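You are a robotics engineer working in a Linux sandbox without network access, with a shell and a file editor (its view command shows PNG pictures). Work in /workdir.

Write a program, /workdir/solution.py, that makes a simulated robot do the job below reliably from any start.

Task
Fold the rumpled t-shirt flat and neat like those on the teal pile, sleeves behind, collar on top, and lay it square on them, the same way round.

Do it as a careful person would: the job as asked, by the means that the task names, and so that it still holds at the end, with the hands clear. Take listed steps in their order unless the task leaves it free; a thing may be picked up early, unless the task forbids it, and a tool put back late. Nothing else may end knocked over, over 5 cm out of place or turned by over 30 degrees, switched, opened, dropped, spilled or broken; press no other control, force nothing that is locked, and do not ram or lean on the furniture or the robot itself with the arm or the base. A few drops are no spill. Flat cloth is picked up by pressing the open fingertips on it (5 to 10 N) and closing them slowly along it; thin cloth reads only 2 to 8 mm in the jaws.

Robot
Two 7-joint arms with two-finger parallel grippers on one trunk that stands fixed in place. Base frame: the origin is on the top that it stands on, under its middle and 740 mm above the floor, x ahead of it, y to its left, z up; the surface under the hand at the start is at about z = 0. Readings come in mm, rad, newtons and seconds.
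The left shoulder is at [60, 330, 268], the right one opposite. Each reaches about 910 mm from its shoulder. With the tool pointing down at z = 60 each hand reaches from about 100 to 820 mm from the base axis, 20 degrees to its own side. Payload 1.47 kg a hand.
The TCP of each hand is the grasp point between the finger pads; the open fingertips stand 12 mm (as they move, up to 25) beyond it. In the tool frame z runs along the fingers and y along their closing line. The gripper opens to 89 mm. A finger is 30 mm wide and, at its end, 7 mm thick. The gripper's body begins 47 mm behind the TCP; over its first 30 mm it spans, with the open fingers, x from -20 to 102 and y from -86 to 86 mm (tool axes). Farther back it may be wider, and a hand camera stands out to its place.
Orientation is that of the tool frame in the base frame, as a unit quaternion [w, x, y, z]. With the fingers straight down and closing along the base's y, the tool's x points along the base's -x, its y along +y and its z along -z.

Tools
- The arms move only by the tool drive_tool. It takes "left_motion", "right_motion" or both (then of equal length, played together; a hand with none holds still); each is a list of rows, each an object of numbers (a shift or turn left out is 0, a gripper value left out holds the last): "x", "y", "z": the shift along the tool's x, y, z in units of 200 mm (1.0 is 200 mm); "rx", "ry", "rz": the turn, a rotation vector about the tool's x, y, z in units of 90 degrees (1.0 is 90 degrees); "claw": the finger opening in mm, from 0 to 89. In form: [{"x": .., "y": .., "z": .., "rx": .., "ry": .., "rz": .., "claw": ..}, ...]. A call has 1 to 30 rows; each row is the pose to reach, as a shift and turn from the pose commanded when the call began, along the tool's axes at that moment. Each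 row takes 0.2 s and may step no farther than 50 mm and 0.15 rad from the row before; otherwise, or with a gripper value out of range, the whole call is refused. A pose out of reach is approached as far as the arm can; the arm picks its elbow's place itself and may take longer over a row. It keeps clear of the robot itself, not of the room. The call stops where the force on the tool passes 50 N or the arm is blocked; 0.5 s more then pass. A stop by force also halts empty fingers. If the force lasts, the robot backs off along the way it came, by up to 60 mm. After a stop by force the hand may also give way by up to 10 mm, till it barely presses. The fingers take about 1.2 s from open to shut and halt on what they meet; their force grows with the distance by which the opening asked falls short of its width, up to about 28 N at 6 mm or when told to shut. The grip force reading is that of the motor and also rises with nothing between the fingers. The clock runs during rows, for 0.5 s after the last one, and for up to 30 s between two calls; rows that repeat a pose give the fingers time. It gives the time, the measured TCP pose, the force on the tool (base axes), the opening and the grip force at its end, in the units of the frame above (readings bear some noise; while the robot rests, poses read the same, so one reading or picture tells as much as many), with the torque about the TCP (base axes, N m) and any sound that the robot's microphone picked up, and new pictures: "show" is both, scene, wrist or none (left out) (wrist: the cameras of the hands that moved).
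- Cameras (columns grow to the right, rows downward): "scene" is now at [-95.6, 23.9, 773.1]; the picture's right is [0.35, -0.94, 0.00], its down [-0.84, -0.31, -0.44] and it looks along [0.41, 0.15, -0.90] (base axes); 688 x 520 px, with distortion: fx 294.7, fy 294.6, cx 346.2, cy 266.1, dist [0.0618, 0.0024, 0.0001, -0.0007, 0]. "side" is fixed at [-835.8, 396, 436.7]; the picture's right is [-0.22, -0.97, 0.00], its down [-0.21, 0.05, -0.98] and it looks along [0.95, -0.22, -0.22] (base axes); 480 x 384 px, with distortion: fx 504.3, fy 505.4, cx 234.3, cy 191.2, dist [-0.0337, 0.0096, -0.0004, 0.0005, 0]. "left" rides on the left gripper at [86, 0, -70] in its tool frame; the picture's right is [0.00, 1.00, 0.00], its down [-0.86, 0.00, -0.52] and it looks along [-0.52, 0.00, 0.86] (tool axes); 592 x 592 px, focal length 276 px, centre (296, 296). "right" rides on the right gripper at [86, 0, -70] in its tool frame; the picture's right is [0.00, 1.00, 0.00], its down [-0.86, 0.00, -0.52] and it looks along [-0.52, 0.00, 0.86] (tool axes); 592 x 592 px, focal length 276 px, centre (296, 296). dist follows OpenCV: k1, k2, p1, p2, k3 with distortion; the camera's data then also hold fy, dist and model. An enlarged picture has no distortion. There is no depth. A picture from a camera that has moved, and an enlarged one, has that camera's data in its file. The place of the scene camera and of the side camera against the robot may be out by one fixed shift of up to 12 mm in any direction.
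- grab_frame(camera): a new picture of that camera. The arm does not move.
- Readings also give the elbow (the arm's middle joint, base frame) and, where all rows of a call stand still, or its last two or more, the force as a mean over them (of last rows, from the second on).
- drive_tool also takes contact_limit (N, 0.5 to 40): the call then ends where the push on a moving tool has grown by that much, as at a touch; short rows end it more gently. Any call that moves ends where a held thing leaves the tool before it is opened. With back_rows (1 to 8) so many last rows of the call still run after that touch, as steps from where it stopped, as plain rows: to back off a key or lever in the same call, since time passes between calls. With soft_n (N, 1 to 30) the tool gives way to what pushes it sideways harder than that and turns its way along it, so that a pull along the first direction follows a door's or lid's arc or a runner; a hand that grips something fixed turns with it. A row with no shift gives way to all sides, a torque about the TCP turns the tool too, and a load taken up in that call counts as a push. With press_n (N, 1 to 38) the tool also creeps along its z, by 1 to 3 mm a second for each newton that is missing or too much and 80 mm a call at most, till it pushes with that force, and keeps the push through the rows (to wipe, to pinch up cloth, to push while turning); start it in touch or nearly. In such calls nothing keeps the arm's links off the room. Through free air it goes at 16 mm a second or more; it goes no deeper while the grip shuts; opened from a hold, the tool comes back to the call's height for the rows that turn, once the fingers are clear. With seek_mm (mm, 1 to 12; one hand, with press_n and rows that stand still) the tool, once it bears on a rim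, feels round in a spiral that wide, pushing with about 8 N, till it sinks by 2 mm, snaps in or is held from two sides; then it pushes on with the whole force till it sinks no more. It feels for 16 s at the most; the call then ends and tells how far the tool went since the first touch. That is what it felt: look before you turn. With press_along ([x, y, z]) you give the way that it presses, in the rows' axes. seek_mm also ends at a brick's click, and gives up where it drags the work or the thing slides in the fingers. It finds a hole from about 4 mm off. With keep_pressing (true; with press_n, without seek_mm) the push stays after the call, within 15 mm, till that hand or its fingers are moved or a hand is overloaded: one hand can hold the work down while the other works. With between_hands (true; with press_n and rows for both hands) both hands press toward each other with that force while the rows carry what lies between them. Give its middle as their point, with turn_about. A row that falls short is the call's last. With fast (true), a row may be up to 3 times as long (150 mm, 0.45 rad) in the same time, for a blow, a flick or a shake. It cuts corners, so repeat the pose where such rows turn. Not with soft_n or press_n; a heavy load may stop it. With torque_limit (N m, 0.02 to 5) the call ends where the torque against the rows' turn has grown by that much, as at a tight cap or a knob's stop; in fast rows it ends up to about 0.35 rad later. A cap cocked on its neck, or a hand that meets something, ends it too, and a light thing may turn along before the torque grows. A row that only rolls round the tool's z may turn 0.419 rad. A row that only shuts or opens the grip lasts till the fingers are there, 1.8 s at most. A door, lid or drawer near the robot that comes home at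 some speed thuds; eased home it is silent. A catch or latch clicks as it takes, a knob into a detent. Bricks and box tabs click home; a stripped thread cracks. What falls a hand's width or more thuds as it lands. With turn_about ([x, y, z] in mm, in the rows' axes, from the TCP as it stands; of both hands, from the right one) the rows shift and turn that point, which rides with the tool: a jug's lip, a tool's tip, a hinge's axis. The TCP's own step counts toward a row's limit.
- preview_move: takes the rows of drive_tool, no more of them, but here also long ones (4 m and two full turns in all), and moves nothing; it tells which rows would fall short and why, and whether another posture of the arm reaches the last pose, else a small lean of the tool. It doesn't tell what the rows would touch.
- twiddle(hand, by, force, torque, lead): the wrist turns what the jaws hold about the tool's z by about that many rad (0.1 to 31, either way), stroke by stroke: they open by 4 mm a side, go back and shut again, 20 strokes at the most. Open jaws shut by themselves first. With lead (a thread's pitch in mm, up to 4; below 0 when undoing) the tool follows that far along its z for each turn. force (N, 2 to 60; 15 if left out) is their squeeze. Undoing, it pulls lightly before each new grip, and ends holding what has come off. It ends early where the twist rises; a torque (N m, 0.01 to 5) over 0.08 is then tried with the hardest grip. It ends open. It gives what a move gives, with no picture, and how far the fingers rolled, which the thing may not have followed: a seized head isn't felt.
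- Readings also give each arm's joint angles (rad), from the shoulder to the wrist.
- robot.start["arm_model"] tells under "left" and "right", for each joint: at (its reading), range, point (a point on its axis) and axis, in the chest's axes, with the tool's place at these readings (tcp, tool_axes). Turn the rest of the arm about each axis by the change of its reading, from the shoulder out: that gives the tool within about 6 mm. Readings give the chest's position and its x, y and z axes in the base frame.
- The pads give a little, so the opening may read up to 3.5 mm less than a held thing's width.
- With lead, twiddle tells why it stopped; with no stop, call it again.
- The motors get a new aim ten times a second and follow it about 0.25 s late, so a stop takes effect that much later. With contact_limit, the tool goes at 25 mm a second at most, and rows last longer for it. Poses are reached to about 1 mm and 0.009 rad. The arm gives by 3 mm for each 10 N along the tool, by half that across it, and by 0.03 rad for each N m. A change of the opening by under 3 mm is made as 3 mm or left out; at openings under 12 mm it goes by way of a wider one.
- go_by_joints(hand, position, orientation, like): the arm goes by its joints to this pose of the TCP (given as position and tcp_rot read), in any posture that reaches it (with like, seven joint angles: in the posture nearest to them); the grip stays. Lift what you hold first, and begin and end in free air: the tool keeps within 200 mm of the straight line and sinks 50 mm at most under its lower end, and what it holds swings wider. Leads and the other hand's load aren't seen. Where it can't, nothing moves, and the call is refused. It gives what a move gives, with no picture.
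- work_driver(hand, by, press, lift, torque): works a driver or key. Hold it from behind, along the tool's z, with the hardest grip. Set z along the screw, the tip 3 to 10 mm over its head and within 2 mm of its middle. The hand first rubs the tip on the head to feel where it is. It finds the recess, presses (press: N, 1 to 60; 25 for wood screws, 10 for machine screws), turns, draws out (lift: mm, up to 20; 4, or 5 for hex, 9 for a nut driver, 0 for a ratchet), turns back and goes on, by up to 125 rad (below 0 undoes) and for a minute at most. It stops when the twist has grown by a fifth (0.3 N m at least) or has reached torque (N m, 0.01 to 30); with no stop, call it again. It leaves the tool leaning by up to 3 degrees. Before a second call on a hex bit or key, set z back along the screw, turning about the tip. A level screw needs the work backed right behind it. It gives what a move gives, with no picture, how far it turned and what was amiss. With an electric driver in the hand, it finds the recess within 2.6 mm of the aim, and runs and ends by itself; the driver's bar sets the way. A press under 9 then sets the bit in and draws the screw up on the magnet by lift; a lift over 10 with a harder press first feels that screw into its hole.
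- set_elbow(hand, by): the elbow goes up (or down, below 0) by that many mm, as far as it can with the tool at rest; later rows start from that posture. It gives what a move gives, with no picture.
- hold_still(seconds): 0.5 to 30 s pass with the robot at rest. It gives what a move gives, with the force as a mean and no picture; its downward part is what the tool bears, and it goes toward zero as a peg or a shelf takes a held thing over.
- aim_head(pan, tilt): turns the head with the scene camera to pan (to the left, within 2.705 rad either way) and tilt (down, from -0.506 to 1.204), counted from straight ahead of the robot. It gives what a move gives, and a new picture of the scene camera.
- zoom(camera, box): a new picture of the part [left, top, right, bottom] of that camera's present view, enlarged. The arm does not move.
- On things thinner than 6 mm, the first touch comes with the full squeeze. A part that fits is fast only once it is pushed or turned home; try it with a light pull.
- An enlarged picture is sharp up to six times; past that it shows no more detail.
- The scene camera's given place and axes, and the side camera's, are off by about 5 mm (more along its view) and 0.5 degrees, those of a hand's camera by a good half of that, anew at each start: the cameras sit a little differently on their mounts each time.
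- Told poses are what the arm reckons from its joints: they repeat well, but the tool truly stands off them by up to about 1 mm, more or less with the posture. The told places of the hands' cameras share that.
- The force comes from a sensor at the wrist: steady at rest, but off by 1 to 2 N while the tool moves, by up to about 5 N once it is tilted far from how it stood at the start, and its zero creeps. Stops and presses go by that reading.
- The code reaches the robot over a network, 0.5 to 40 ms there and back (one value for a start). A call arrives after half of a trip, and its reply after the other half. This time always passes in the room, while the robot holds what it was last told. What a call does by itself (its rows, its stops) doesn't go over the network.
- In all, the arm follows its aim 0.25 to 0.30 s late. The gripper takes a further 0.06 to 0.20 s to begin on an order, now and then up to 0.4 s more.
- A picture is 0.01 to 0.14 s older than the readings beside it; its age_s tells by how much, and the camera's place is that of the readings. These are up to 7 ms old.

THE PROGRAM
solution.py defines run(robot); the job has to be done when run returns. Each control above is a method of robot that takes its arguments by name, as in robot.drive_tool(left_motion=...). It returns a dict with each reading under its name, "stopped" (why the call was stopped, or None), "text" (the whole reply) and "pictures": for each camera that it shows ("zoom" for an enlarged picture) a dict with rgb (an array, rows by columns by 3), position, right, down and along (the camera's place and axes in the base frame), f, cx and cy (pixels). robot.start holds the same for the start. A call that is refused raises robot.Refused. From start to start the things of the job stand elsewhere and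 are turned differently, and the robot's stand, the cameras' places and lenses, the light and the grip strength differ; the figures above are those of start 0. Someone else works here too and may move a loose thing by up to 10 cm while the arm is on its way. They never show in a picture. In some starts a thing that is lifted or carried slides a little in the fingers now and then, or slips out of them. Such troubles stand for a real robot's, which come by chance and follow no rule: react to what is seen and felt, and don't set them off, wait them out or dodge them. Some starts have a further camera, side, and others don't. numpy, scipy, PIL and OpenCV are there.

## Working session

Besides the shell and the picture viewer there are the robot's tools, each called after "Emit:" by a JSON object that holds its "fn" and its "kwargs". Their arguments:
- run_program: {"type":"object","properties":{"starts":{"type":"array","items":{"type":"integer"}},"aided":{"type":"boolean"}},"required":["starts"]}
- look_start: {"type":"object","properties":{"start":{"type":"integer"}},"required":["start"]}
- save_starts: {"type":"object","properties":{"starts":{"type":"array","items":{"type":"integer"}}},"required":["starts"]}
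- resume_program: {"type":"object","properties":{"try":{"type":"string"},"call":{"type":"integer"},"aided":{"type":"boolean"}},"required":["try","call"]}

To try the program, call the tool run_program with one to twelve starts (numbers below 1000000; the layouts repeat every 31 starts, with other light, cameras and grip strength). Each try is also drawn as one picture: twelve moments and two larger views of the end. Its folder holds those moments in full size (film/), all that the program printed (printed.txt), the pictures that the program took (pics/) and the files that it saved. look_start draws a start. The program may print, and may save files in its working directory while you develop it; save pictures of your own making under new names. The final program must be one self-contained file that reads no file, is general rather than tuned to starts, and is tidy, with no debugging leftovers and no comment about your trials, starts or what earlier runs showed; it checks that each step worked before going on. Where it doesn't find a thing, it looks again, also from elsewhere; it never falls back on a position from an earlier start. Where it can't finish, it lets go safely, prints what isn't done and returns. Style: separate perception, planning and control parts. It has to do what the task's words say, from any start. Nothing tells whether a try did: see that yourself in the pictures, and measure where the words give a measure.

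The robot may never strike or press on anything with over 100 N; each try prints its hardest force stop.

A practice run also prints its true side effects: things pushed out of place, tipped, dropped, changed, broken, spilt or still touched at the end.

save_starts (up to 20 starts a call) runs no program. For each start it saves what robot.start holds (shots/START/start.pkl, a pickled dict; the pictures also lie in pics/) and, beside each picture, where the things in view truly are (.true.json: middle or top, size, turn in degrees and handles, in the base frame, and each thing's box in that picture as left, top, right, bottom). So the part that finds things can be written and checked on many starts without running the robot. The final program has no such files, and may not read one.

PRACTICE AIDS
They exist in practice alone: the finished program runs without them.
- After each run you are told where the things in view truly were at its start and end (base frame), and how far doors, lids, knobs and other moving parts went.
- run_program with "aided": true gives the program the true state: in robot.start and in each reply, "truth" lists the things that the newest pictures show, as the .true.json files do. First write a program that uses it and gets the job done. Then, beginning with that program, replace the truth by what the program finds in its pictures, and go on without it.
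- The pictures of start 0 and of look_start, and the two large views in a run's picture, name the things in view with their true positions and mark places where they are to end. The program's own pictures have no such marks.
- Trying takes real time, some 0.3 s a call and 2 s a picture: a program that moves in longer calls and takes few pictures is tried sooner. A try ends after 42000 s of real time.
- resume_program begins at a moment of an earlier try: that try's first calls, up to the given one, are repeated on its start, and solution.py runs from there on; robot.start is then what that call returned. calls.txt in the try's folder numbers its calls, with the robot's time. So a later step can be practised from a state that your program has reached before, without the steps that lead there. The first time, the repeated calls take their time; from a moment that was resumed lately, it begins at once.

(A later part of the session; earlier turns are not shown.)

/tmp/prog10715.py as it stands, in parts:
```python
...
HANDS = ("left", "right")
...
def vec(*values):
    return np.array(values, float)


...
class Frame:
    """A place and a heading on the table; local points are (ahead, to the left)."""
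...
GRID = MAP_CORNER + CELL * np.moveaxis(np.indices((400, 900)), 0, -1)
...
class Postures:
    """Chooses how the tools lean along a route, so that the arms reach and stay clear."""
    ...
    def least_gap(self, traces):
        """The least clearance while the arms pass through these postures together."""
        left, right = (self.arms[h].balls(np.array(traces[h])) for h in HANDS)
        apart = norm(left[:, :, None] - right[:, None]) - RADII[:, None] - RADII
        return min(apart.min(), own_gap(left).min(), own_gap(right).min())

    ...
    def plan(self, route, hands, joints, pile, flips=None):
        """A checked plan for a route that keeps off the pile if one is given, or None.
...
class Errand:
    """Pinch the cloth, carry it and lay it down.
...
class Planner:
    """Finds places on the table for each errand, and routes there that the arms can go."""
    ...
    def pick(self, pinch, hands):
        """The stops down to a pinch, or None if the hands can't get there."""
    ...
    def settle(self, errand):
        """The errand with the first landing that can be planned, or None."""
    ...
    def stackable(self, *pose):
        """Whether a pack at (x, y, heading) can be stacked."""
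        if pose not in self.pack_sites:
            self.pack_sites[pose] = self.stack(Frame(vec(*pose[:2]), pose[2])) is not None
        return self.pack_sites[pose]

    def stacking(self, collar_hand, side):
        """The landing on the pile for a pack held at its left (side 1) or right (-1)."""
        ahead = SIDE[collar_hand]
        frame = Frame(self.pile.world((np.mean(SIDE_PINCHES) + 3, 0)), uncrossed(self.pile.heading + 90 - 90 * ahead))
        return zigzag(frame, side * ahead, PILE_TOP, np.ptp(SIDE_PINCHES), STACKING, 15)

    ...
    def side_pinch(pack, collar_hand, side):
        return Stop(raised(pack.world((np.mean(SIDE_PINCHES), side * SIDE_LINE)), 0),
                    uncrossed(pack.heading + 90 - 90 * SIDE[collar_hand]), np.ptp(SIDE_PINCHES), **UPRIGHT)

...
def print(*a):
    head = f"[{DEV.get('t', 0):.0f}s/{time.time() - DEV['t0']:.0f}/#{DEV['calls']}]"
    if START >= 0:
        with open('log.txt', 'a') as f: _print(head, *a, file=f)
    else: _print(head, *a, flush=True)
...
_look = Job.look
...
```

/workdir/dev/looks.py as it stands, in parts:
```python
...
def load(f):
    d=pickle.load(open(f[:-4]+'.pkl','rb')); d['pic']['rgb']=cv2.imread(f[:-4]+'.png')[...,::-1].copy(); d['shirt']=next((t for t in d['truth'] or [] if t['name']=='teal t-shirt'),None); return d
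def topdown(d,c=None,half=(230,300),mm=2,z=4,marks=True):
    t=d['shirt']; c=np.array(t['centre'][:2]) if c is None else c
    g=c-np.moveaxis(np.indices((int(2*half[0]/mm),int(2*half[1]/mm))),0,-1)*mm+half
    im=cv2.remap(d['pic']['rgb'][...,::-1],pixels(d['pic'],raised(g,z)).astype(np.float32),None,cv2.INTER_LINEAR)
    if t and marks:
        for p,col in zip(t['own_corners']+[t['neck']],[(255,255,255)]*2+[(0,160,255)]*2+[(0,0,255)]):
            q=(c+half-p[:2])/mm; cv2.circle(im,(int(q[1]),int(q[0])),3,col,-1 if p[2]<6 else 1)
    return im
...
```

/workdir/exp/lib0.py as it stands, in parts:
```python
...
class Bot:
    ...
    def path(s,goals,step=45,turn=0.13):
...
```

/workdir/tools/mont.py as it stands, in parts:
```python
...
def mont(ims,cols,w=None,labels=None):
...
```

View /workdir/view/a.png

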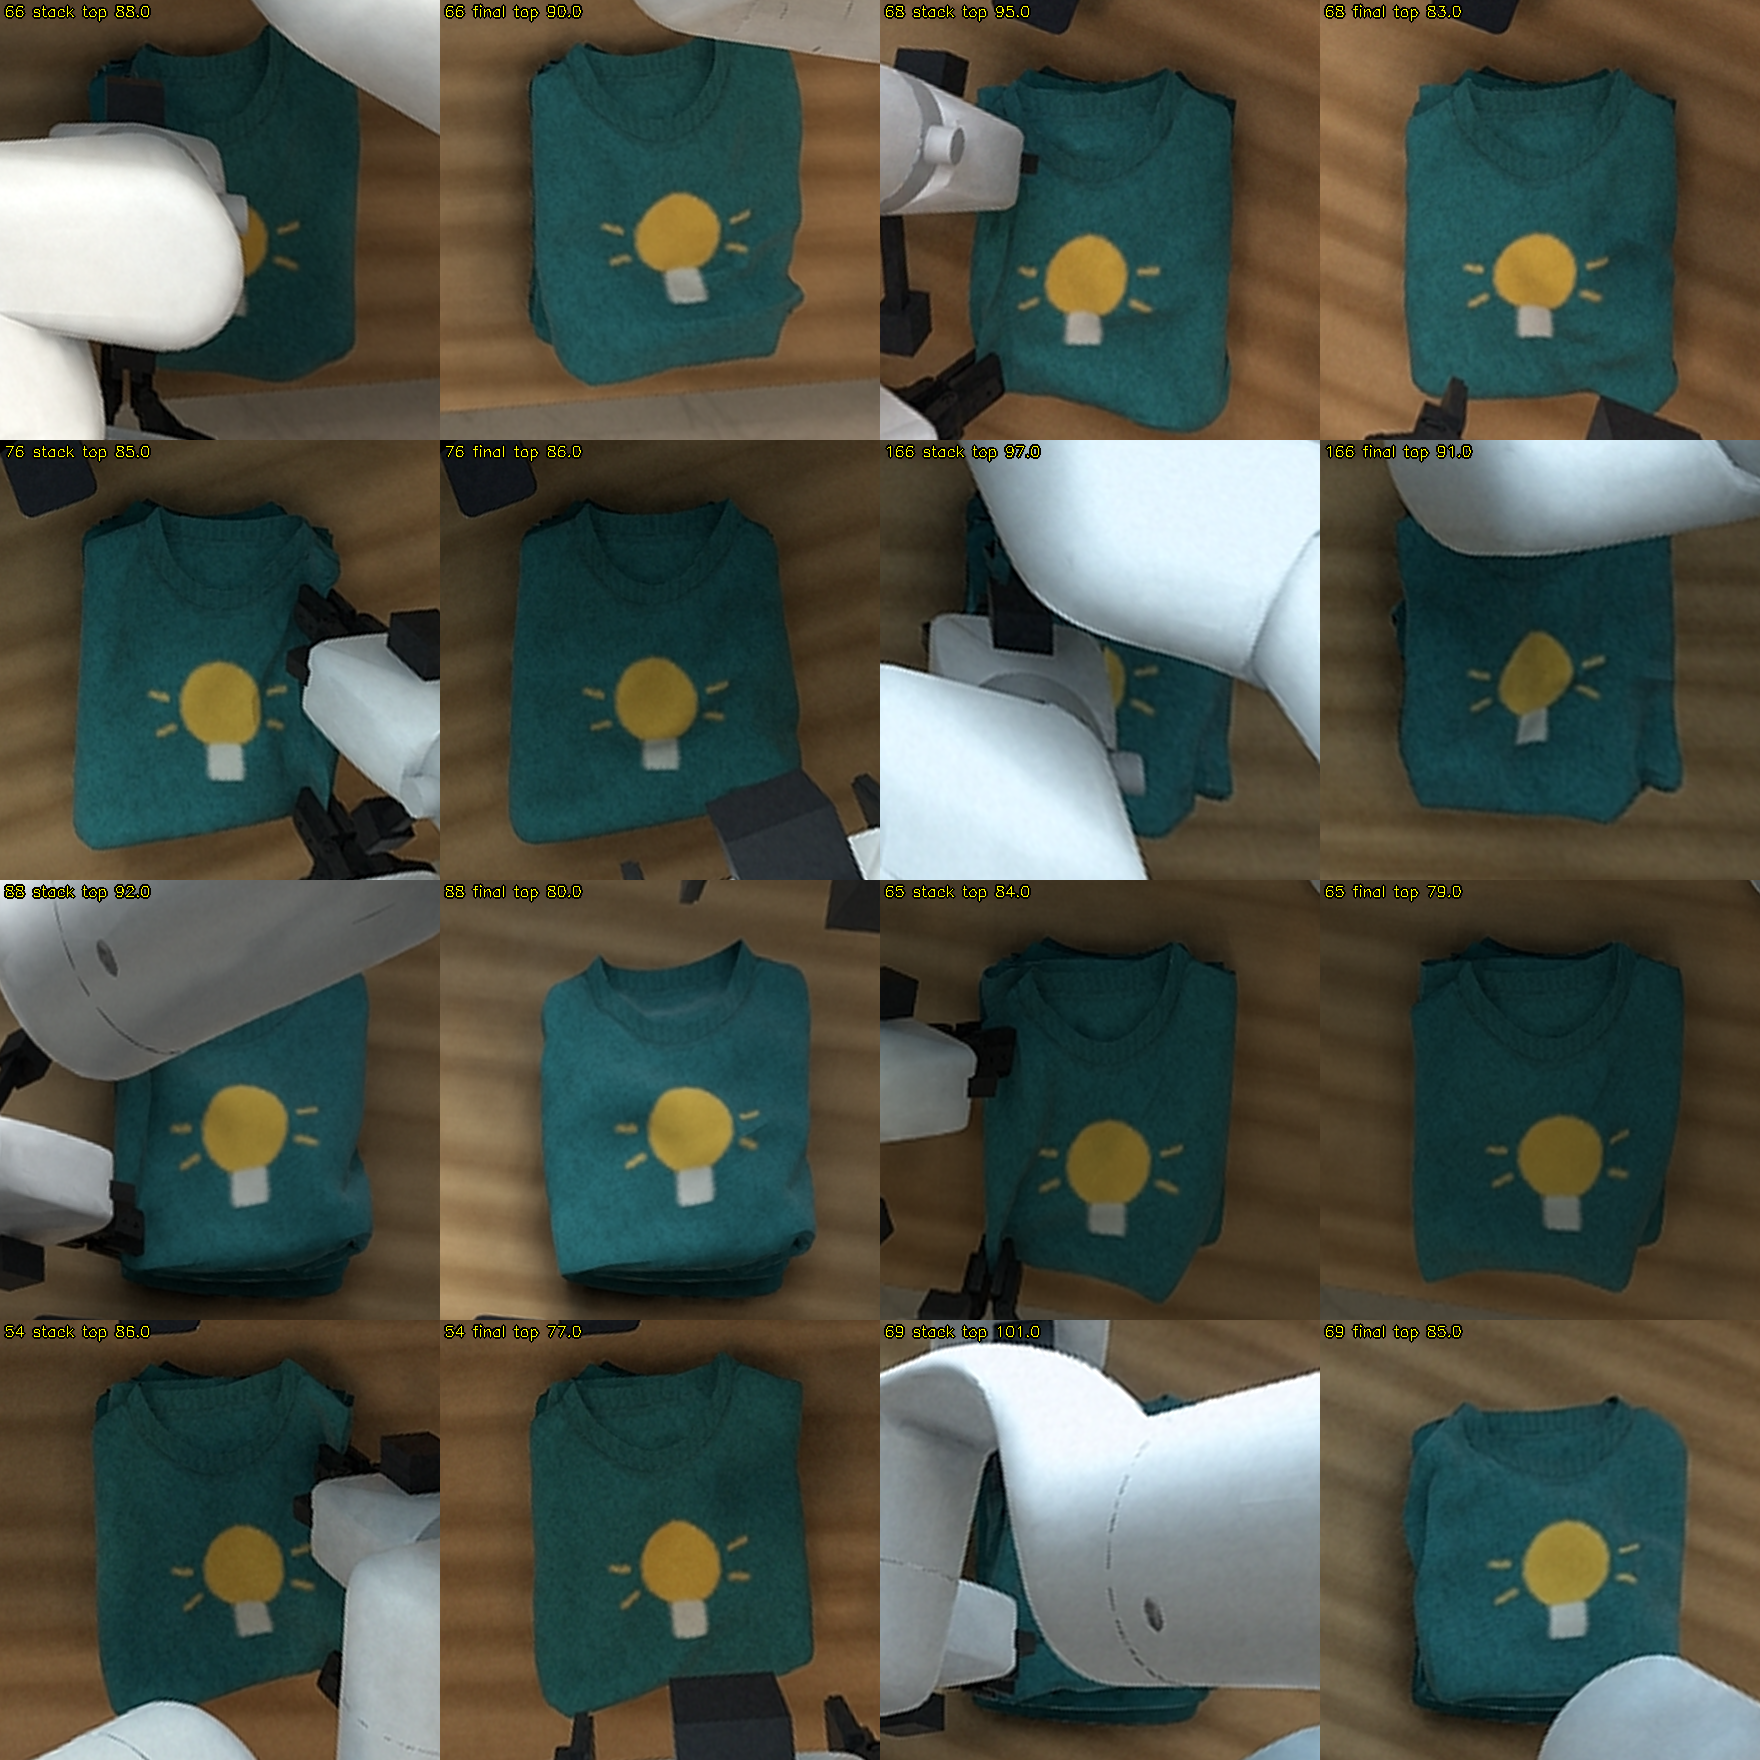

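```bash
cd /workdir; python dev/states.py 017 88 81 69 76 65 66; grep -A3 "picture 1[01])" runs/017_start31/log.txt | cut -c1-230; grep "pile" runs/017_start31/log.txt | cut -c1-200; cat dev/plan1.py | head -30; cat dev/cover.py
```

```text
[180s/3219/#84] shirt (picture 10) at [471.  77.] area 426 seen 1.00 len 360
[180s/3219/#84]       truth {'own_corners': [[464.0, 110.0, 2.0], [481.0, 246.0, 2.0], [541.0, -16.0, 1.0], [494.0, 208.0, 1.0]], 'neck': [550.0, -31.0, 21.0], 'top_z': 58.0}
[180s/3220/#84] ERRAND draw out 0 ('left',) pinch [522. -79.   0.] -45 0 landing [482. 280. 550.] [ 482. -215.   25.] -90 {'left': 0}
[188s/3242/#89] A step went wrong: the shirt has been moved
[192s/3253/#92] shirt (picture 11) at [475.  77.] area 421 seen 1.00 len 360
[192s/3253/#92]       truth {'own_corners': [[464.0, 110.0, 2.0], [481.0, 246.0, 2.0], [541.0, -16.0, 1.0], [494.0, 208.0, 1.0]], 'neck': [550.0, -31.0, 21.0], 'top_z': 58.0}
[192s/3254/#92] ERRAND draw out 0 ('left',) pinch [479. -82.   0.] -131 0 landing [482. 280. 550.] [ 482. -215.   25.] -90 {'left': 0}
[202s/3439/#96]    pinched l: [480. -82.   6.] z=[-0. -0. -1.] o=8.0 F=[-1.0, 1.1, 6.8] r: [ 380. -399.  385.] z=[ 0. -0. -1.] o=88.8 F=[0.0, 0.1, -0.1]
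[35s/114/#17] pile (array([238.3, -55.5]), np.float64(6.3), [('left', 1), ('right', 1), ('right', -1)]) [([239.0, -53.0, 31.0], 6.0), ([241.0, -58.0, 10.0], 3.0)]
[549s/9588/#253] pile (array([238.8, -55.8]), np.float64(6.3), [('left', 1), ('right', 1), ('right', -1)]) [([239.0, -53.0, 31.0], 6.0), ([241.0, -58.0, 10.0], 3.0)]
[589s/10077/#270] Not done: the shirt does not lie folded on the pile.
import sys,pickle,time,os; os.environ['OMP_NUM_THREADS']='1'; sys.path[:0]=['/workdir/dev','/workdir/sim']
import glob; exec(''.join(open(f).read() for f in sorted(glob.glob('/workdir/src/*.py'))))
from feas import pile as truepile
from mock import EDGE,YMID
st=pickle.load(open('/workdir/shots/0/start.pkl','rb')); PS=Postures(st)
PILE=[None]
def planner(L,berth=True):
    c,yaw=truepile(L); table=(GRID[...,0]<EDGE[L])&(abs(GRID[...,1]-YMID[L])<600)
    if L==20: c=vec(98,513)
    P=Planner(PS,table,Frame(c[:2],wrap(yaw+90)))
    if berth and not P.sides:
        out=list(P.pushes(P.pile.origin,P.berth.origin)); Q=Planner(PS,table,P.berth); back=list(Q.pushes(Q.pile.origin,P.pile.origin))
        print(L,'pushes',[p and (p.flips,PS.swings(p.first,PS.rest) is not None,PS.swings(p.last,PS.rest) is not None) for p in out+back],Q.sides); P=Q
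    PILE[0]=P.pile
    return P
import sys; sys.path.insert(0,'/workdir/dev'); from plan1 import *
def mid(e): return Frame((e.landing[0].centre[:2]*100+e.landing[-3].centre[:2]*112)/212,e.landing[0].heading+90*e.collar)
def show(e): return e and f"{mid(e).origin.round()} {e.landing[0].heading:.0f} "+''.join(str(int(P.stackable(*mid(e).origin,mid(e).heading+k))) for k in (-5,5))
for L in (range(int(sys.argv[1]),31,2) if len(sys.argv)==2 else map(int,sys.argv[2:])):
    P=planner(L); out=[]
    if not P.sides: print(L,'no sides'); continue
    t=time.time(); l=next(P.drags(275,412,390),None); site=Frame(l[2].centre[:2],l[2].heading); depth=norm(l[0].centre[:2]-site.origin)
    out.append(f"drag {site.origin.round()} {site.heading} d{depth:.0f} {time.time()-t:.0f}s")
    for c in(-1,1):
        t=time.time(); fold=Frame(site.world((0,-165 if c<0 else -190)),site.heading+90*c)
        e=P.halve(fold); out.append(f"{show(e)} {time.time()-t:.0f}s")
    out.append('pats '+str([p and p.flips for p in P.pats()]))
    print(L,EDGE[L],P.pile.origin.round(),round(P.pile.heading),' | '.join(out),flush=True)
```

View /workdir/view/a.png

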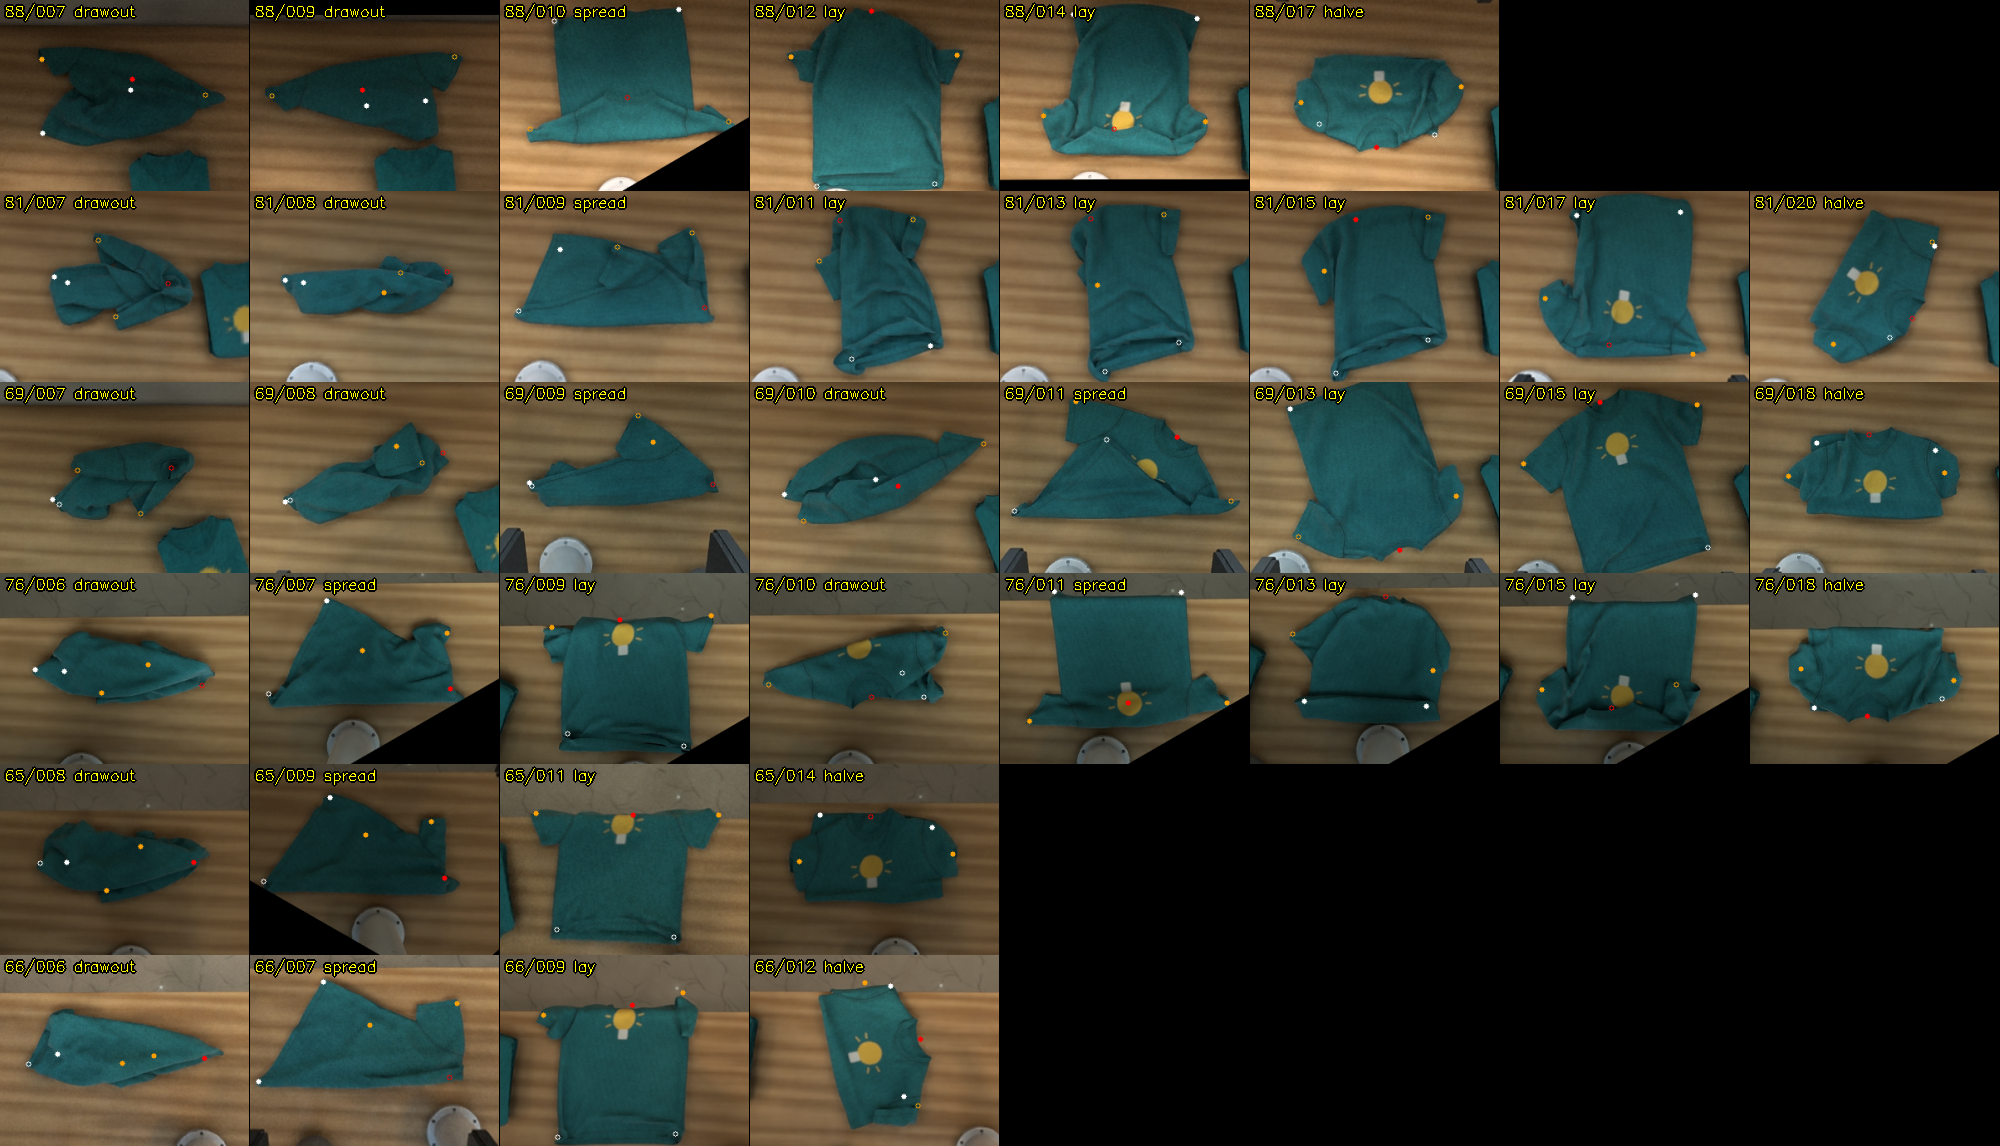

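```bash
cd /workdir; python dev/states.py 016 62 50 57; for s in 62 50 57; do echo "== $s"; grep -E "ERRAND|no plan|shoulders \[|hem \[" runs/016_start$s/log.txt | sed -E 's/\{.left.*//' | cut -c1-160; done; python - <<'E'
import pickle
st=pickle.load(open('/workdir/shots/0/start.pkl','rb')); print(st['arm_model']['left']['range'])
E
cat dev/hemreach.py
```

```text
== 62
[55s/157/#26] ERRAND draw out 0 ('left',) pinch [294.  72.   0.] -85 0 landing [ 482. -260.  550.] [482. 235.  25.] -135 
[92s/940/#43]    an option has no plan
[92s/941/#43] ERRAND draw out 0 ('left',) pinch [ 399. -114.    0.] -173 0 landing [482. 280. 550.] [ 482. -215.   25.] -135 
[131s/1872/#58] ERRAND spread 0 ('left', 'right') pinch [453.   5.   0.] 98 475 landing [539. 363. 320.] [254. 363.  25.] 90 
[176s/2818/#78]       shoulders [[310.0, 571.0], [473.0, 379.0]]
[176s/2818/#78]    an option has no plan
[176s/2818/#78] ERRAND draw out 0 ('left',) pinch [493. 256.   0.] -36 0 landing [ 482. -260.  550.] [482. 235.  25.] -90 
[214s/3584/#92] ERRAND spread 0 ('left', 'right') pinch [468.  71.   0.] 85 388 landing [539. 363. 320.] [254. 363.  25.] 90 
[258s/4622/#112]       shoulders [[300.0, 555.0], [415.0, 336.0]]
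[258s/4624/#112] ERRAND lay 1 ('left', 'right') pinch [357. 445.   0.] 118 247 landing [579. 285. 417.] [197. 285.  25.] 90 
[326s/5854/#141] ERRAND halve 1 ('left', 'right') pinch [337. 281.   0.] 87 245 landing [199. 285. 265.] [411. 285.  12.] 90 
[390s/6914/#171] ERRAND stack 0 ('left', 'right') pinch [347. 200.   0.] 1 140 landing [209.  26. 422.] [210.  16.  56.] 186 
== 50
[36s/96/#14] ERRAND draw out 0 ('left',) pinch [205. 126.   0.] 99 0 landing [ 311. -103.  550.] [311. 392.  25.] 90 
[69s/767/#31] ERRAND spread 0 ('left', 'right') pinch [308. 214.   0.] 90 375 landing [539. 167. 320.] [254. 167.  25.] 90 
[118s/2133/#51] ERRAND draw out 0 ('left',) pinch [440. 179.   0.] -3 0 landing [ 311. -103.  550.] [311. 392.  25.] -90 
[152s/2977/#66] ERRAND spread 0 ('left', 'right') pinch [260. 225.   0.] 76 413 landing [539. 167. 320.] [254. 167.  25.] 90 
[197s/4025/#88]       shoulders [[293.0, 351.0], [469.0, 182.0]]
[197s/4025/#88]       hem [[502.0, 70.0], [437.0, 254.0]]
[197s/4028/#88] ERRAND lay 1 ('left', 'right') pinch [381. 267.   0.] 136 244 landing [579.  88. 417.] [197.  88.  25.] 90 
[253s/5422/#117] ERRAND lay -1 ('left', 'right') pinch [500.  82.   0.] 92 272 landing [542. 152. 432.] [159.  49.  25.] 105 
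[296s/6218/#139] ERRAND halve -1 ('left', 'right') pinch [293.  91.   0.] 105 245 landing [442. 108. 265.] [230. 108.  12.] 90 
[341s/7014/#167] ERRAND stack 0 ('left', 'right') pinch [295. 200.   0.] 0 140 landing [ 243. -175.  422.] [ 244. -185.   56.] 7 
== 57
[39s/101/#18] ERRAND draw out 0 ('left',) pinch [201. 292.   0.] 108 0 landing [ 482. -280.  550.] [482. 215.  25.] 90 
[76s/865/#34] ERRAND spread 0 ('left', 'right') pinch [477.  46.   0.] 89 357 landing [539. 324. 320.] [254. 324.  25.] 90 
[125s/2154/#54] ERRAND draw out 0 ('left',) pinch [460. 337.   0.] -1 0 landing [ 482. -280.  550.] [482. 215.  25.] -90 
[162s/3085/#68] ERRAND spread 0 ('left', 'right') pinch [453.  41.   0.] 82 416 landing [539. 324. 320.] [254. 324.  25.] 90 
[202s/4020/#89]       shoulders [[287.0, 517.0], [472.0, 346.0]]
[202s/4021/#89]    an option has no plan
[202s/4021/#89] ERRAND draw out 0 ('left',) pinch [504. 230.   0.] -28 0 landing [ 482. -280.  550.] [482. 215.  25.] -90 
[241s/4715/#103] ERRAND spread 0 ('left', 'right') pinch [470.  34.   0.] 89 404 landing [539. 324. 320.] [254. 324.  25.] 90 
[286s/5583/#124]       shoulders [[312.0, 555.0], [471.0, 365.0]]
[286s/5583/#124]    an option has no plan
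[286s/5583/#124] ERRAND draw out 0 ('left',) pinch [493. 239.   0.] -39 0 landing [ 482. -280.  550.] [482. 215.  25.] -90 
[323s/6209/#138]    an option has no plan
[323s/6209/#138] ERRAND draw out 0 ('left',) pinch [ 397. -134.    0.] -174 0 landing [482. 280. 550.] [ 482. -215.   25.] -135 
[356s/6897/#153]    an option has no plan
[356s/6897/#153] ERRAND draw out 0 ('left',) pinch [570. 181.   0.] 46 0 landing [ 482. -280.  550.] [482. 215.  25.] 90 
[392s/7580/#166] ERRAND spread 0 ('left', 'right') pinch [503. -14.   0.] 97 434 landing [539. 324. 320.] [254. 324.  25.] 90 
[446s/8626/#187]       shoulders [[258.0, 478.0], [427.0, 293.0]]
[446s/8629/#187] ERRAND lay 1 ('left', 'right') pinch [343. 385.   0.] 132 251 landing [579. 245. 417.] [197. 245.  25.] 90 
[501s/9558/#209] ERRAND draw out 0 ('left',) pinch [455.  30.   0.] -54 0 landing [ 482. -280.  550.] [482. 215.  25.] -90 
[542s/10087/#223] ERRAND spread 0 ('left', 'right') pinch [486.  12.   0.] 91 431 landing [539. 324. 320.] [254. 324.  25.] 90 
[[-3.05433, 3.05433], [-2.02458, 2.05949], [-3.05433, 3.05433], [-0.05236, 3.15905], [-3.05433, 3.05433], [-1.65806, 3.10669], [-3.05433, 3.05433]]
import sys; sys.path.insert(0,'/workdir/dev'); from plan1 import *
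for L in map(int,sys.argv[1:]):
    P=planner(L)
    if not P.sides: continue
    l=next(P.drags(473,300,543),None); site=Frame(l[2].centre[:2],l[2].heading); print(L,P.pile.origin.round(),site.origin.round(),site.heading)
    for x in (254,216,178):
        if x>site.origin[0]+5: continue
        S=Frame(vec(x,site.origin[1]),site.heading); out=[]
        for name,pts in (('hem',[(92,-197),(208,33)]),('sh',[(25,-218),(210,-50)])):
            for s in (-P.open_side,P.open_side):
                pl=S.world(np.array(pts)*(s,1)); out.append(f"{name}{'out' if s==P.open_side else 'in'} {int(any(P.pick(p,HANDS) for p,_ in pair_pinches(pl)))}")
        print('    ',x,*out,'drag',bool(P.can(drag(S,500,300,285))),flush=True)
```

View /workdir/view/a.png

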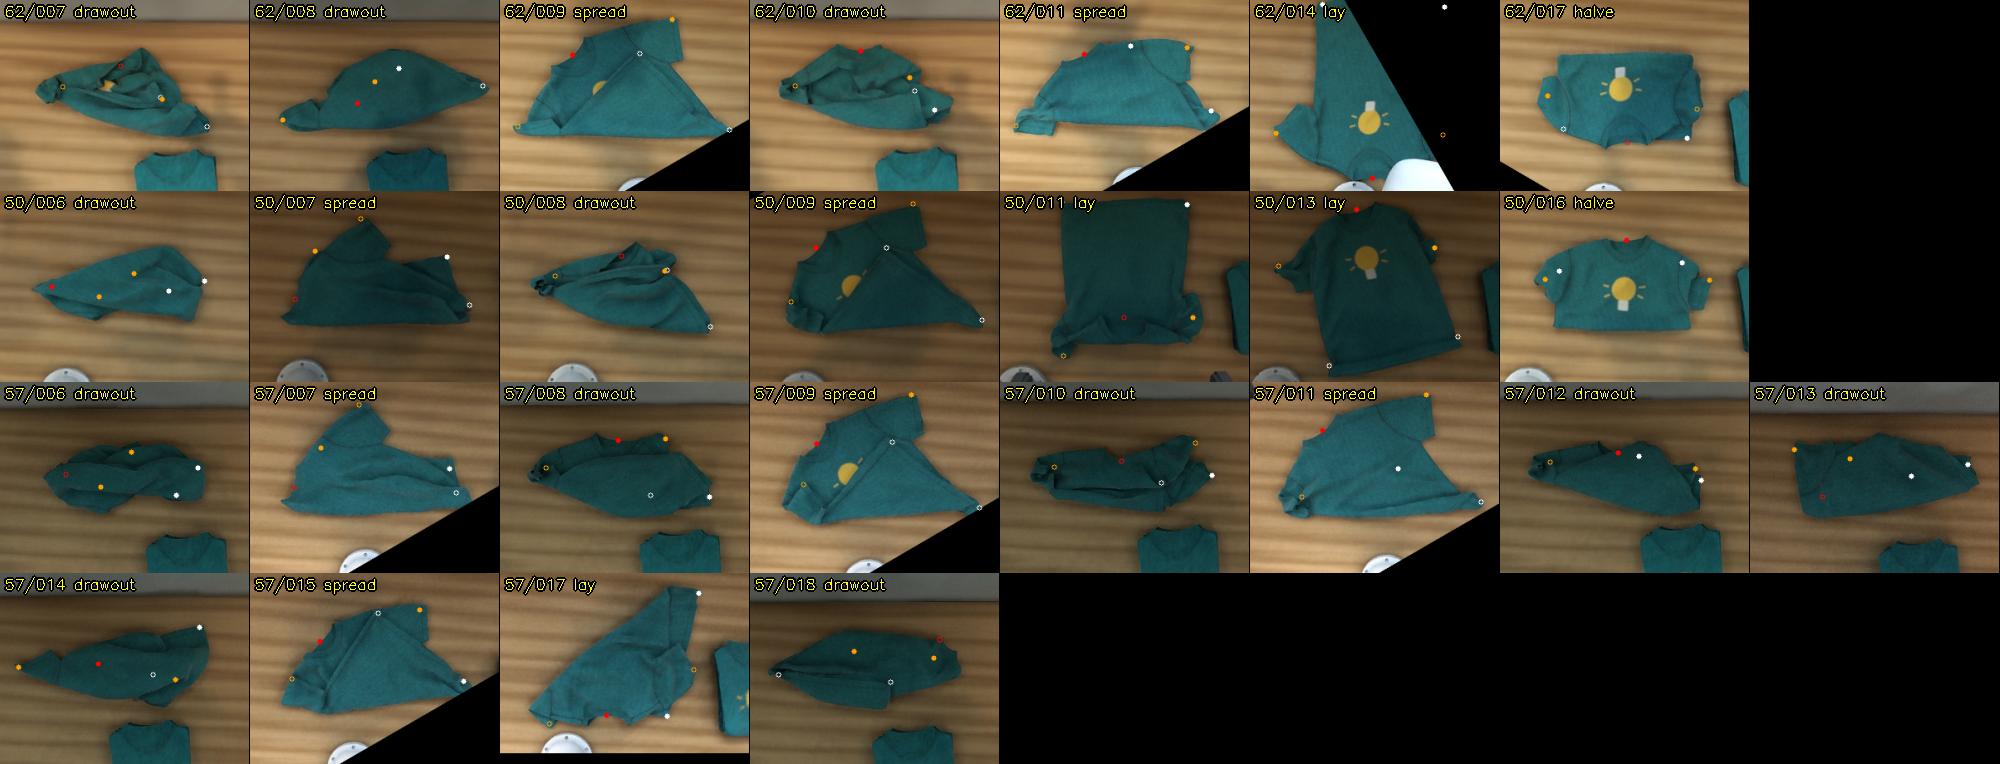

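```bash
cd /workdir; python dev/hemreach.py 0 1 7 19 26 & 
cat > /tmp/t31.py <<'E'
import sys; sys.path.insert(0,'/workdir/dev'); from plan1 import *
table=(GRID[...,0]<650)&(abs(GRID[...,1]-YMID[0])<600)
P=Planner(PS,table,Frame(vec(238.8,-55.8),6.3)); print(P.sides)
for y in (260,282,300):
    print(y,[''.join(str(int(P.stackable(x,y,h))) for h in (170,175,180,185,190)) for x in (300,311,321,335)],flush=True)
pack=Frame(vec(321,282),180)
for way in P.sides:
    pin=P.side_pinch(pack,*way); print(way,pin.centre.round(),pin.heading,bool(P.pick(pin,HANDS)),P.stacking(*way)[0].heading)
E
python /tmp/t31.py; wait
```

```text
0 [239. -53.] [254. 363.] 90
     254 hemin 1 hemout 0 shin 1 shout 0 drag True
     216 hemin 1 hemout 0 shin 1 shout 0 drag True
     178 hemin 1 hemout 0 shin 1 shout 0 drag True
1 [ 290. -231.] [254. 186.] 90
     254 hemin 1 hemout 1 shin 1 shout 1 drag True
     216 hemin 1 hemout 1 shin 1 shout 1 drag True
     178 hemin 1 hemout 0 shin 1 shout 1 drag True
7 [ 268. -238.] [254. 206.] 90
     254 hemin 1 hemout 0 shin 1 shout 1 drag True
     216 hemin 1 hemout 1 shin 1 shout 1 drag True
     178 hemin 1 hemout 0 shin 1 shout 1 drag True
19 [ 275. -250.] [254. 167.] 90
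     254 hemin 1 hemout 1 shin 1 shout 1 drag True
     216 hemin 1 hemout 1 shin 1 shout 1 drag True
     178 hemin 1 hemout 0 shin 1 shout 1 drag True
26 [ 242. -106.] [254. 304.] 90
     254 hemin 1 hemout 0 shin 1 shout 0 drag True
     216 hemin 1 hemout 0 shin 1 shout 0 drag True
     178 hemin 1 hemout 0 shin 1 shout 1 drag True
[('left', 1), ('right', 1), ('right', -1)]
260 ['00001', '10001', '10010', '11110']
282 ['00001', '01111', '01100', '01110']
300 ['00000', '00000', '00010', '01100']
('left', 1) [347. 192.   0.] 180 True 6.299999999999997
('right', 1) [347. 192.   0.] 0 True 186.3
('right', -1) [347. 372.   0.] 0 False 186.3
```

```bash
cd /workdir; cat > /tmp/t31.py <<'E'
import sys; sys.path.insert(0,'/workdir/dev'); from plan1 import *
table=(GRID[...,0]<650)&(abs(GRID[...,1]-YMID[0])<600)
P=Planner(PS,table,Frame(vec(238.8,-55.8),6.3)); print(P.sides)
_t=Postures.track
def track(self,poses,joints):
    r=_t(self,poses,joints)
    if r[0]<len(poses):
        print('   track',r[0],len(poses),{h:(p[0]+25*p[1][:,2]).round().tolist() for h,p in poses[r[0]].items()},{h:r[1][h].round(1).tolist() for h in HANDS}, round(self.least_gap({h:[r[1][h]] for h in HANDS})))
    return r
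Postures.track=track
_l=Postures.lean_costs
for pose in ((321,282,180),(311,260,180),(311,300,180)):
  pack=Frame(vec(*pose[:2]),pose[2])
  for way in P.sides[:2]:
    print(pose,way); t=time.time()
    e=P.settle(Errand("stack", HANDS, P.side_pinch(pack, *way), 45, lambda _, way=way: [P.stacking(*way)])); print(e and e.plan.flips,time.time()-t)
E
python /tmp/t31.py
```

```text
[('left', 1), ('right', 1), ('right', -1)]
(321, 282, 180) ('left', 1)
None 0.4694664478302002
(321, 282, 180) ('right', 1)
   track 9 21 {'left': [247.0, 162.0, 383.0], 'right': [287.0, 28.0, 383.0]} {'left': [0.1, -0.5, 0.1, 2.0, 0.3, 1.9, -1.5], 'right': [1.0, 0.2, -0.6, 1.6, 0.9, 2.0, -0.7]} 49
   track 8 21 {'left': [299.0, 188.0, 369.0], 'right': [275.0, 50.0, 369.0]} {'left': [0.2, -0.5, 0.1, 2.0, 0.2, 1.6, -2.0], 'right': [1.1, -0.2, -0.4, 2.1, 0.8, 1.3, -0.3]} 48
   track 10 21 {'left': [199.0, 122.0, 396.0], 'right': [295.0, 20.0, 396.0]} {'left': [0.4, -0.6, 0.0, 2.0, 0.2, 1.9, -0.8], 'right': [1.0, 0.4, -0.6, 1.3, 1.0, 2.3, -1.0]} 34
   track 11 21 {'left': [161.0, 71.0, 409.0], 'right': [293.0, 22.0, 409.0]} {'left': [0.2, -0.4, 0.1, 2.0, 0.6, 2.1, -0.5], 'right': [1.0, -0.6, -0.1, 2.3, 0.1, 1.0, -1.5]} 33
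{'left': 1, 'right': 0} 1.6904385089874268
(311, 260, 180) ('left', 1)
None 0.450284481048584
(311, 260, 180) ('right', 1)
   track 9 21 {'left': [243.0, 153.0, 383.0], 'right': [283.0, 18.0, 383.0]} {'left': [0.0, -0.5, 0.2, 2.0, 0.3, 1.9, -1.5], 'right': [1.1, 0.2, -0.6, 1.7, 0.9, 2.0, -0.7]} 45
   track 8 21 {'left': [294.0, 176.0, 369.0], 'right': [269.0, 38.0, 369.0]} {'left': [0.1, -0.5, 0.1, 2.1, 0.3, 1.6, -2.0], 'right': [1.1, -0.3, -0.4, 2.1, 0.7, 1.3, -0.3]} 44
   track 10 21 {'left': [196.0, 116.0, 396.0], 'right': [292.0, 13.0, 396.0]} {'left': [0.5, -0.6, 0.0, 2.0, 0.2, 1.9, -0.7], 'right': [0.9, 0.4, -0.5, 1.4, 0.9, 2.3, -1.0]} 37
   track 8 21 {'left': [294.0, 176.0, 369.0], 'right': [269.0, 38.0, 369.0]} {'left': [0.4, -0.5, 0.1, 2.1, 0.0, 1.6, -1.8], 'right': [1.0, -0.5, -0.2, 2.3, 0.8, 1.0, -0.3]} 43
   track 11 21 {'left': [160.0, 68.0, 409.0], 'right': [291.0, 19.0, 409.0]} {'left': [0.2, -0.4, 0.1, 2.0, 0.6, 2.1, -0.5], 'right': [1.1, -0.7, -0.2, 2.3, -0.0, 1.0, -1.4]} 33
None 1.2834312915802002
(311, 300, 180) ('left', 1)
None 0.44660162925720215
(311, 300, 180) ('right', 1)
   track 9 21 {'left': [243.0, 170.0, 383.0], 'right': [283.0, 36.0, 383.0]} {'left': [0.1, -0.5, 0.1, 2.0, 0.3, 1.9, -1.5], 'right': [0.9, 0.2, -0.4, 1.6, 0.9, 2.0, -0.7]} 41
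   track 9 21 {'left': [243.0, 170.0, 383.0], 'right': [283.0, 36.0, 383.0]} {'left': [0.1, -0.4, 0.2, 2.0, 0.1, 1.9, -1.4], 'right': [1.0, -0.0, -0.5, 1.9, 1.0, 1.7, -0.7]} 50
   track 11 21 {'left': [160.0, 73.0, 409.0], 'right': [291.0, 25.0, 409.0]} {'left': [0.2, -0.4, 0.1, 2.1, 0.6, 2.1, -0.5], 'right': [1.0, -0.6, -0.1, 2.3, 0.1, 0.9, -1.4]} 33
   track 8 21 {'left': [294.0, 198.0, 369.0], 'right': [269.0, 61.0, 369.0]} {'left': [0.2, -0.5, 0.0, 2.1, 0.2, 1.7, -2.0], 'right': [1.0, -0.2, -0.2, 2.0, 0.8, 1.3, -0.3]} 39
   track 11 21 {'left': [160.0, 73.0, 409.0], 'right': [291.0, 25.0, 409.0]} {'left': [0.5, -0.5, 0.0, 2.0, 0.4, 2.0, -0.3], 'right': [1.0, -0.4, -0.2, 2.0, 0.4, 1.3, -1.6]} 22
None 1.2914907932281494
```

```bash
cd /workdir; grep -E "SLIDE|slid|pile" runs/017_start82/log.txt runs/017_start166/log.txt | cut -c1-260; cat > /tmp/v.py <<'E'
import sys; sys.path.insert(0,'/workdir/dev'); from looks import *
ims=[];lab=[]
for s in (82,166):
    fs=sorted(glob.glob(f'runs/017_start{s}/*_look.png'))
    for f in [fs[2]]+fs[-3:]:
        d=load(f); ims.append(topdown(d,c=vec(180,450),half=(280,280),mm=1.2,z=35,marks=False)); lab.append(f"{s} {f[-12:-9]} "+str([(t['centre'][:2],t['yaw']) for t in d['truth'] if t['name'].startswith('folded')][:1]))
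cv2.imwrite('view/a.png',mont(ims,4,466,lab))
E
python /tmp/v.py
```

```text
runs/017_start82/log.txt:[28s/87/#12] pile (array([ 95.1, 510.6]), np.float64(-173.7), []) [([98.0, 513.0, 31.0], 186.0), ([96.0, 517.0, 10.0], 183.0)]
runs/017_start82/log.txt:[43s/137/#20] SLIDE [ 95. 511.] [280. 390.]
runs/017_start82/log.txt:[73s/258/#31]    slid l: [264. 540. 179.] z=[ 0.05 -0.4  -0.91] o=70.1 F=[-0.1, -0.5, -0.3] r: [ 380. -400.  385.] z=[-0. -0. -1.] o=89.0 F=[-0.2, 0.2, 0.1]
runs/017_start82/log.txt:[81s/292/#34] pile (array([300.3, 394.3]), np.float64(-168.0), [('right', 1)]) [([304.0, 396.0, 31.0], 193.0), ([286.0, 387.0, 10.0], 188.0)]
runs/017_start82/log.txt:[675s/11172/#373] Not done: the shirt does not lie folded on the pile.
runs/017_start82/log.txt:[690s/11213/#382] SLIDE [295. 398.] [ 95. 531.]
runs/017_start82/log.txt:[718s/11293/#390]    slid l: [261. 565. 180.] z=[-0.4  -0.08 -0.91] o=69.1 F=[-1.2, 0.1, -0.6] r: [ 380. -400.  385.] z=[-0.  0. -1.] o=39.7 F=[0.5, 0.1, -0.2]
runs/017_start82/log.txt:[726s/11315/#393] SLIDE [114. 516.] [ 95. 531.]
runs/017_start82/log.txt:[738s/11347/#395]    slid l: [260. 564. 180.] z=[-0.4  -0.08 -0.91] o=70.1 F=[-1.0, 0.1, -0.3] r: [ 380. -400.  385.] z=[-0.  0. -1.] o=39.7 F=[0.5, 0.1, 0.0]
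runs/017_start166/log.txt:[26s/91/#10] pile (array([195.1, 502.2]), np.float64(175.2), []) [([195.0, 499.0, 31.0], 174.0), ([197.0, 512.0, 10.0], 172.0)]
runs/017_start166/log.txt:[40s/135/#17] SLIDE [195. 502.] [280. 390.]
runs/017_start166/log.txt:[66s/230/#26]    slid l: [292. 540. 179.] z=[-0.03 -0.41 -0.91] o=69.9 F=[-0.3, -0.4, -0.3] r: [ 380. -399.  385.] z=[ 0.  0. -1.] o=88.8 F=[0.0, 0.0, 0.1]
runs/017_start166/log.txt:[74s/268/#29] pile (array([291.6, 384.3]), np.float64(-179.4), [('right', 1)]) [([294.0, 388.0, 31.0], 181.0), ([282.0, 393.0, 10.0], 176.0)]
runs/017_start166/log.txt:[296s/4577/#141] pile (array([292.2, 384.5]), np.float64(-179.1), [('right', 1)]) [([294.0, 388.0, 31.0], 181.0), ([282.0, 393.0, 10.0], 176.0)]
runs/017_start166/log.txt:[389s/7510/#216] The shirt lies folded on the pile.
runs/017_start166/log.txt:[391s/7517/#218] SLIDE [286. 380.] [195. 522.]
runs/017_start166/log.txt:[412s/7768/#225]    slid l: [364. 525. 180.] z=[-0.41 -0.01 -0.91] o=69.7 F=[-0.4, 0.4, -0.4] r: [ 381. -399.  385.] z=[-0.  0. -1.] o=28.1 F=[0.1, -0.2, 0.3]
```

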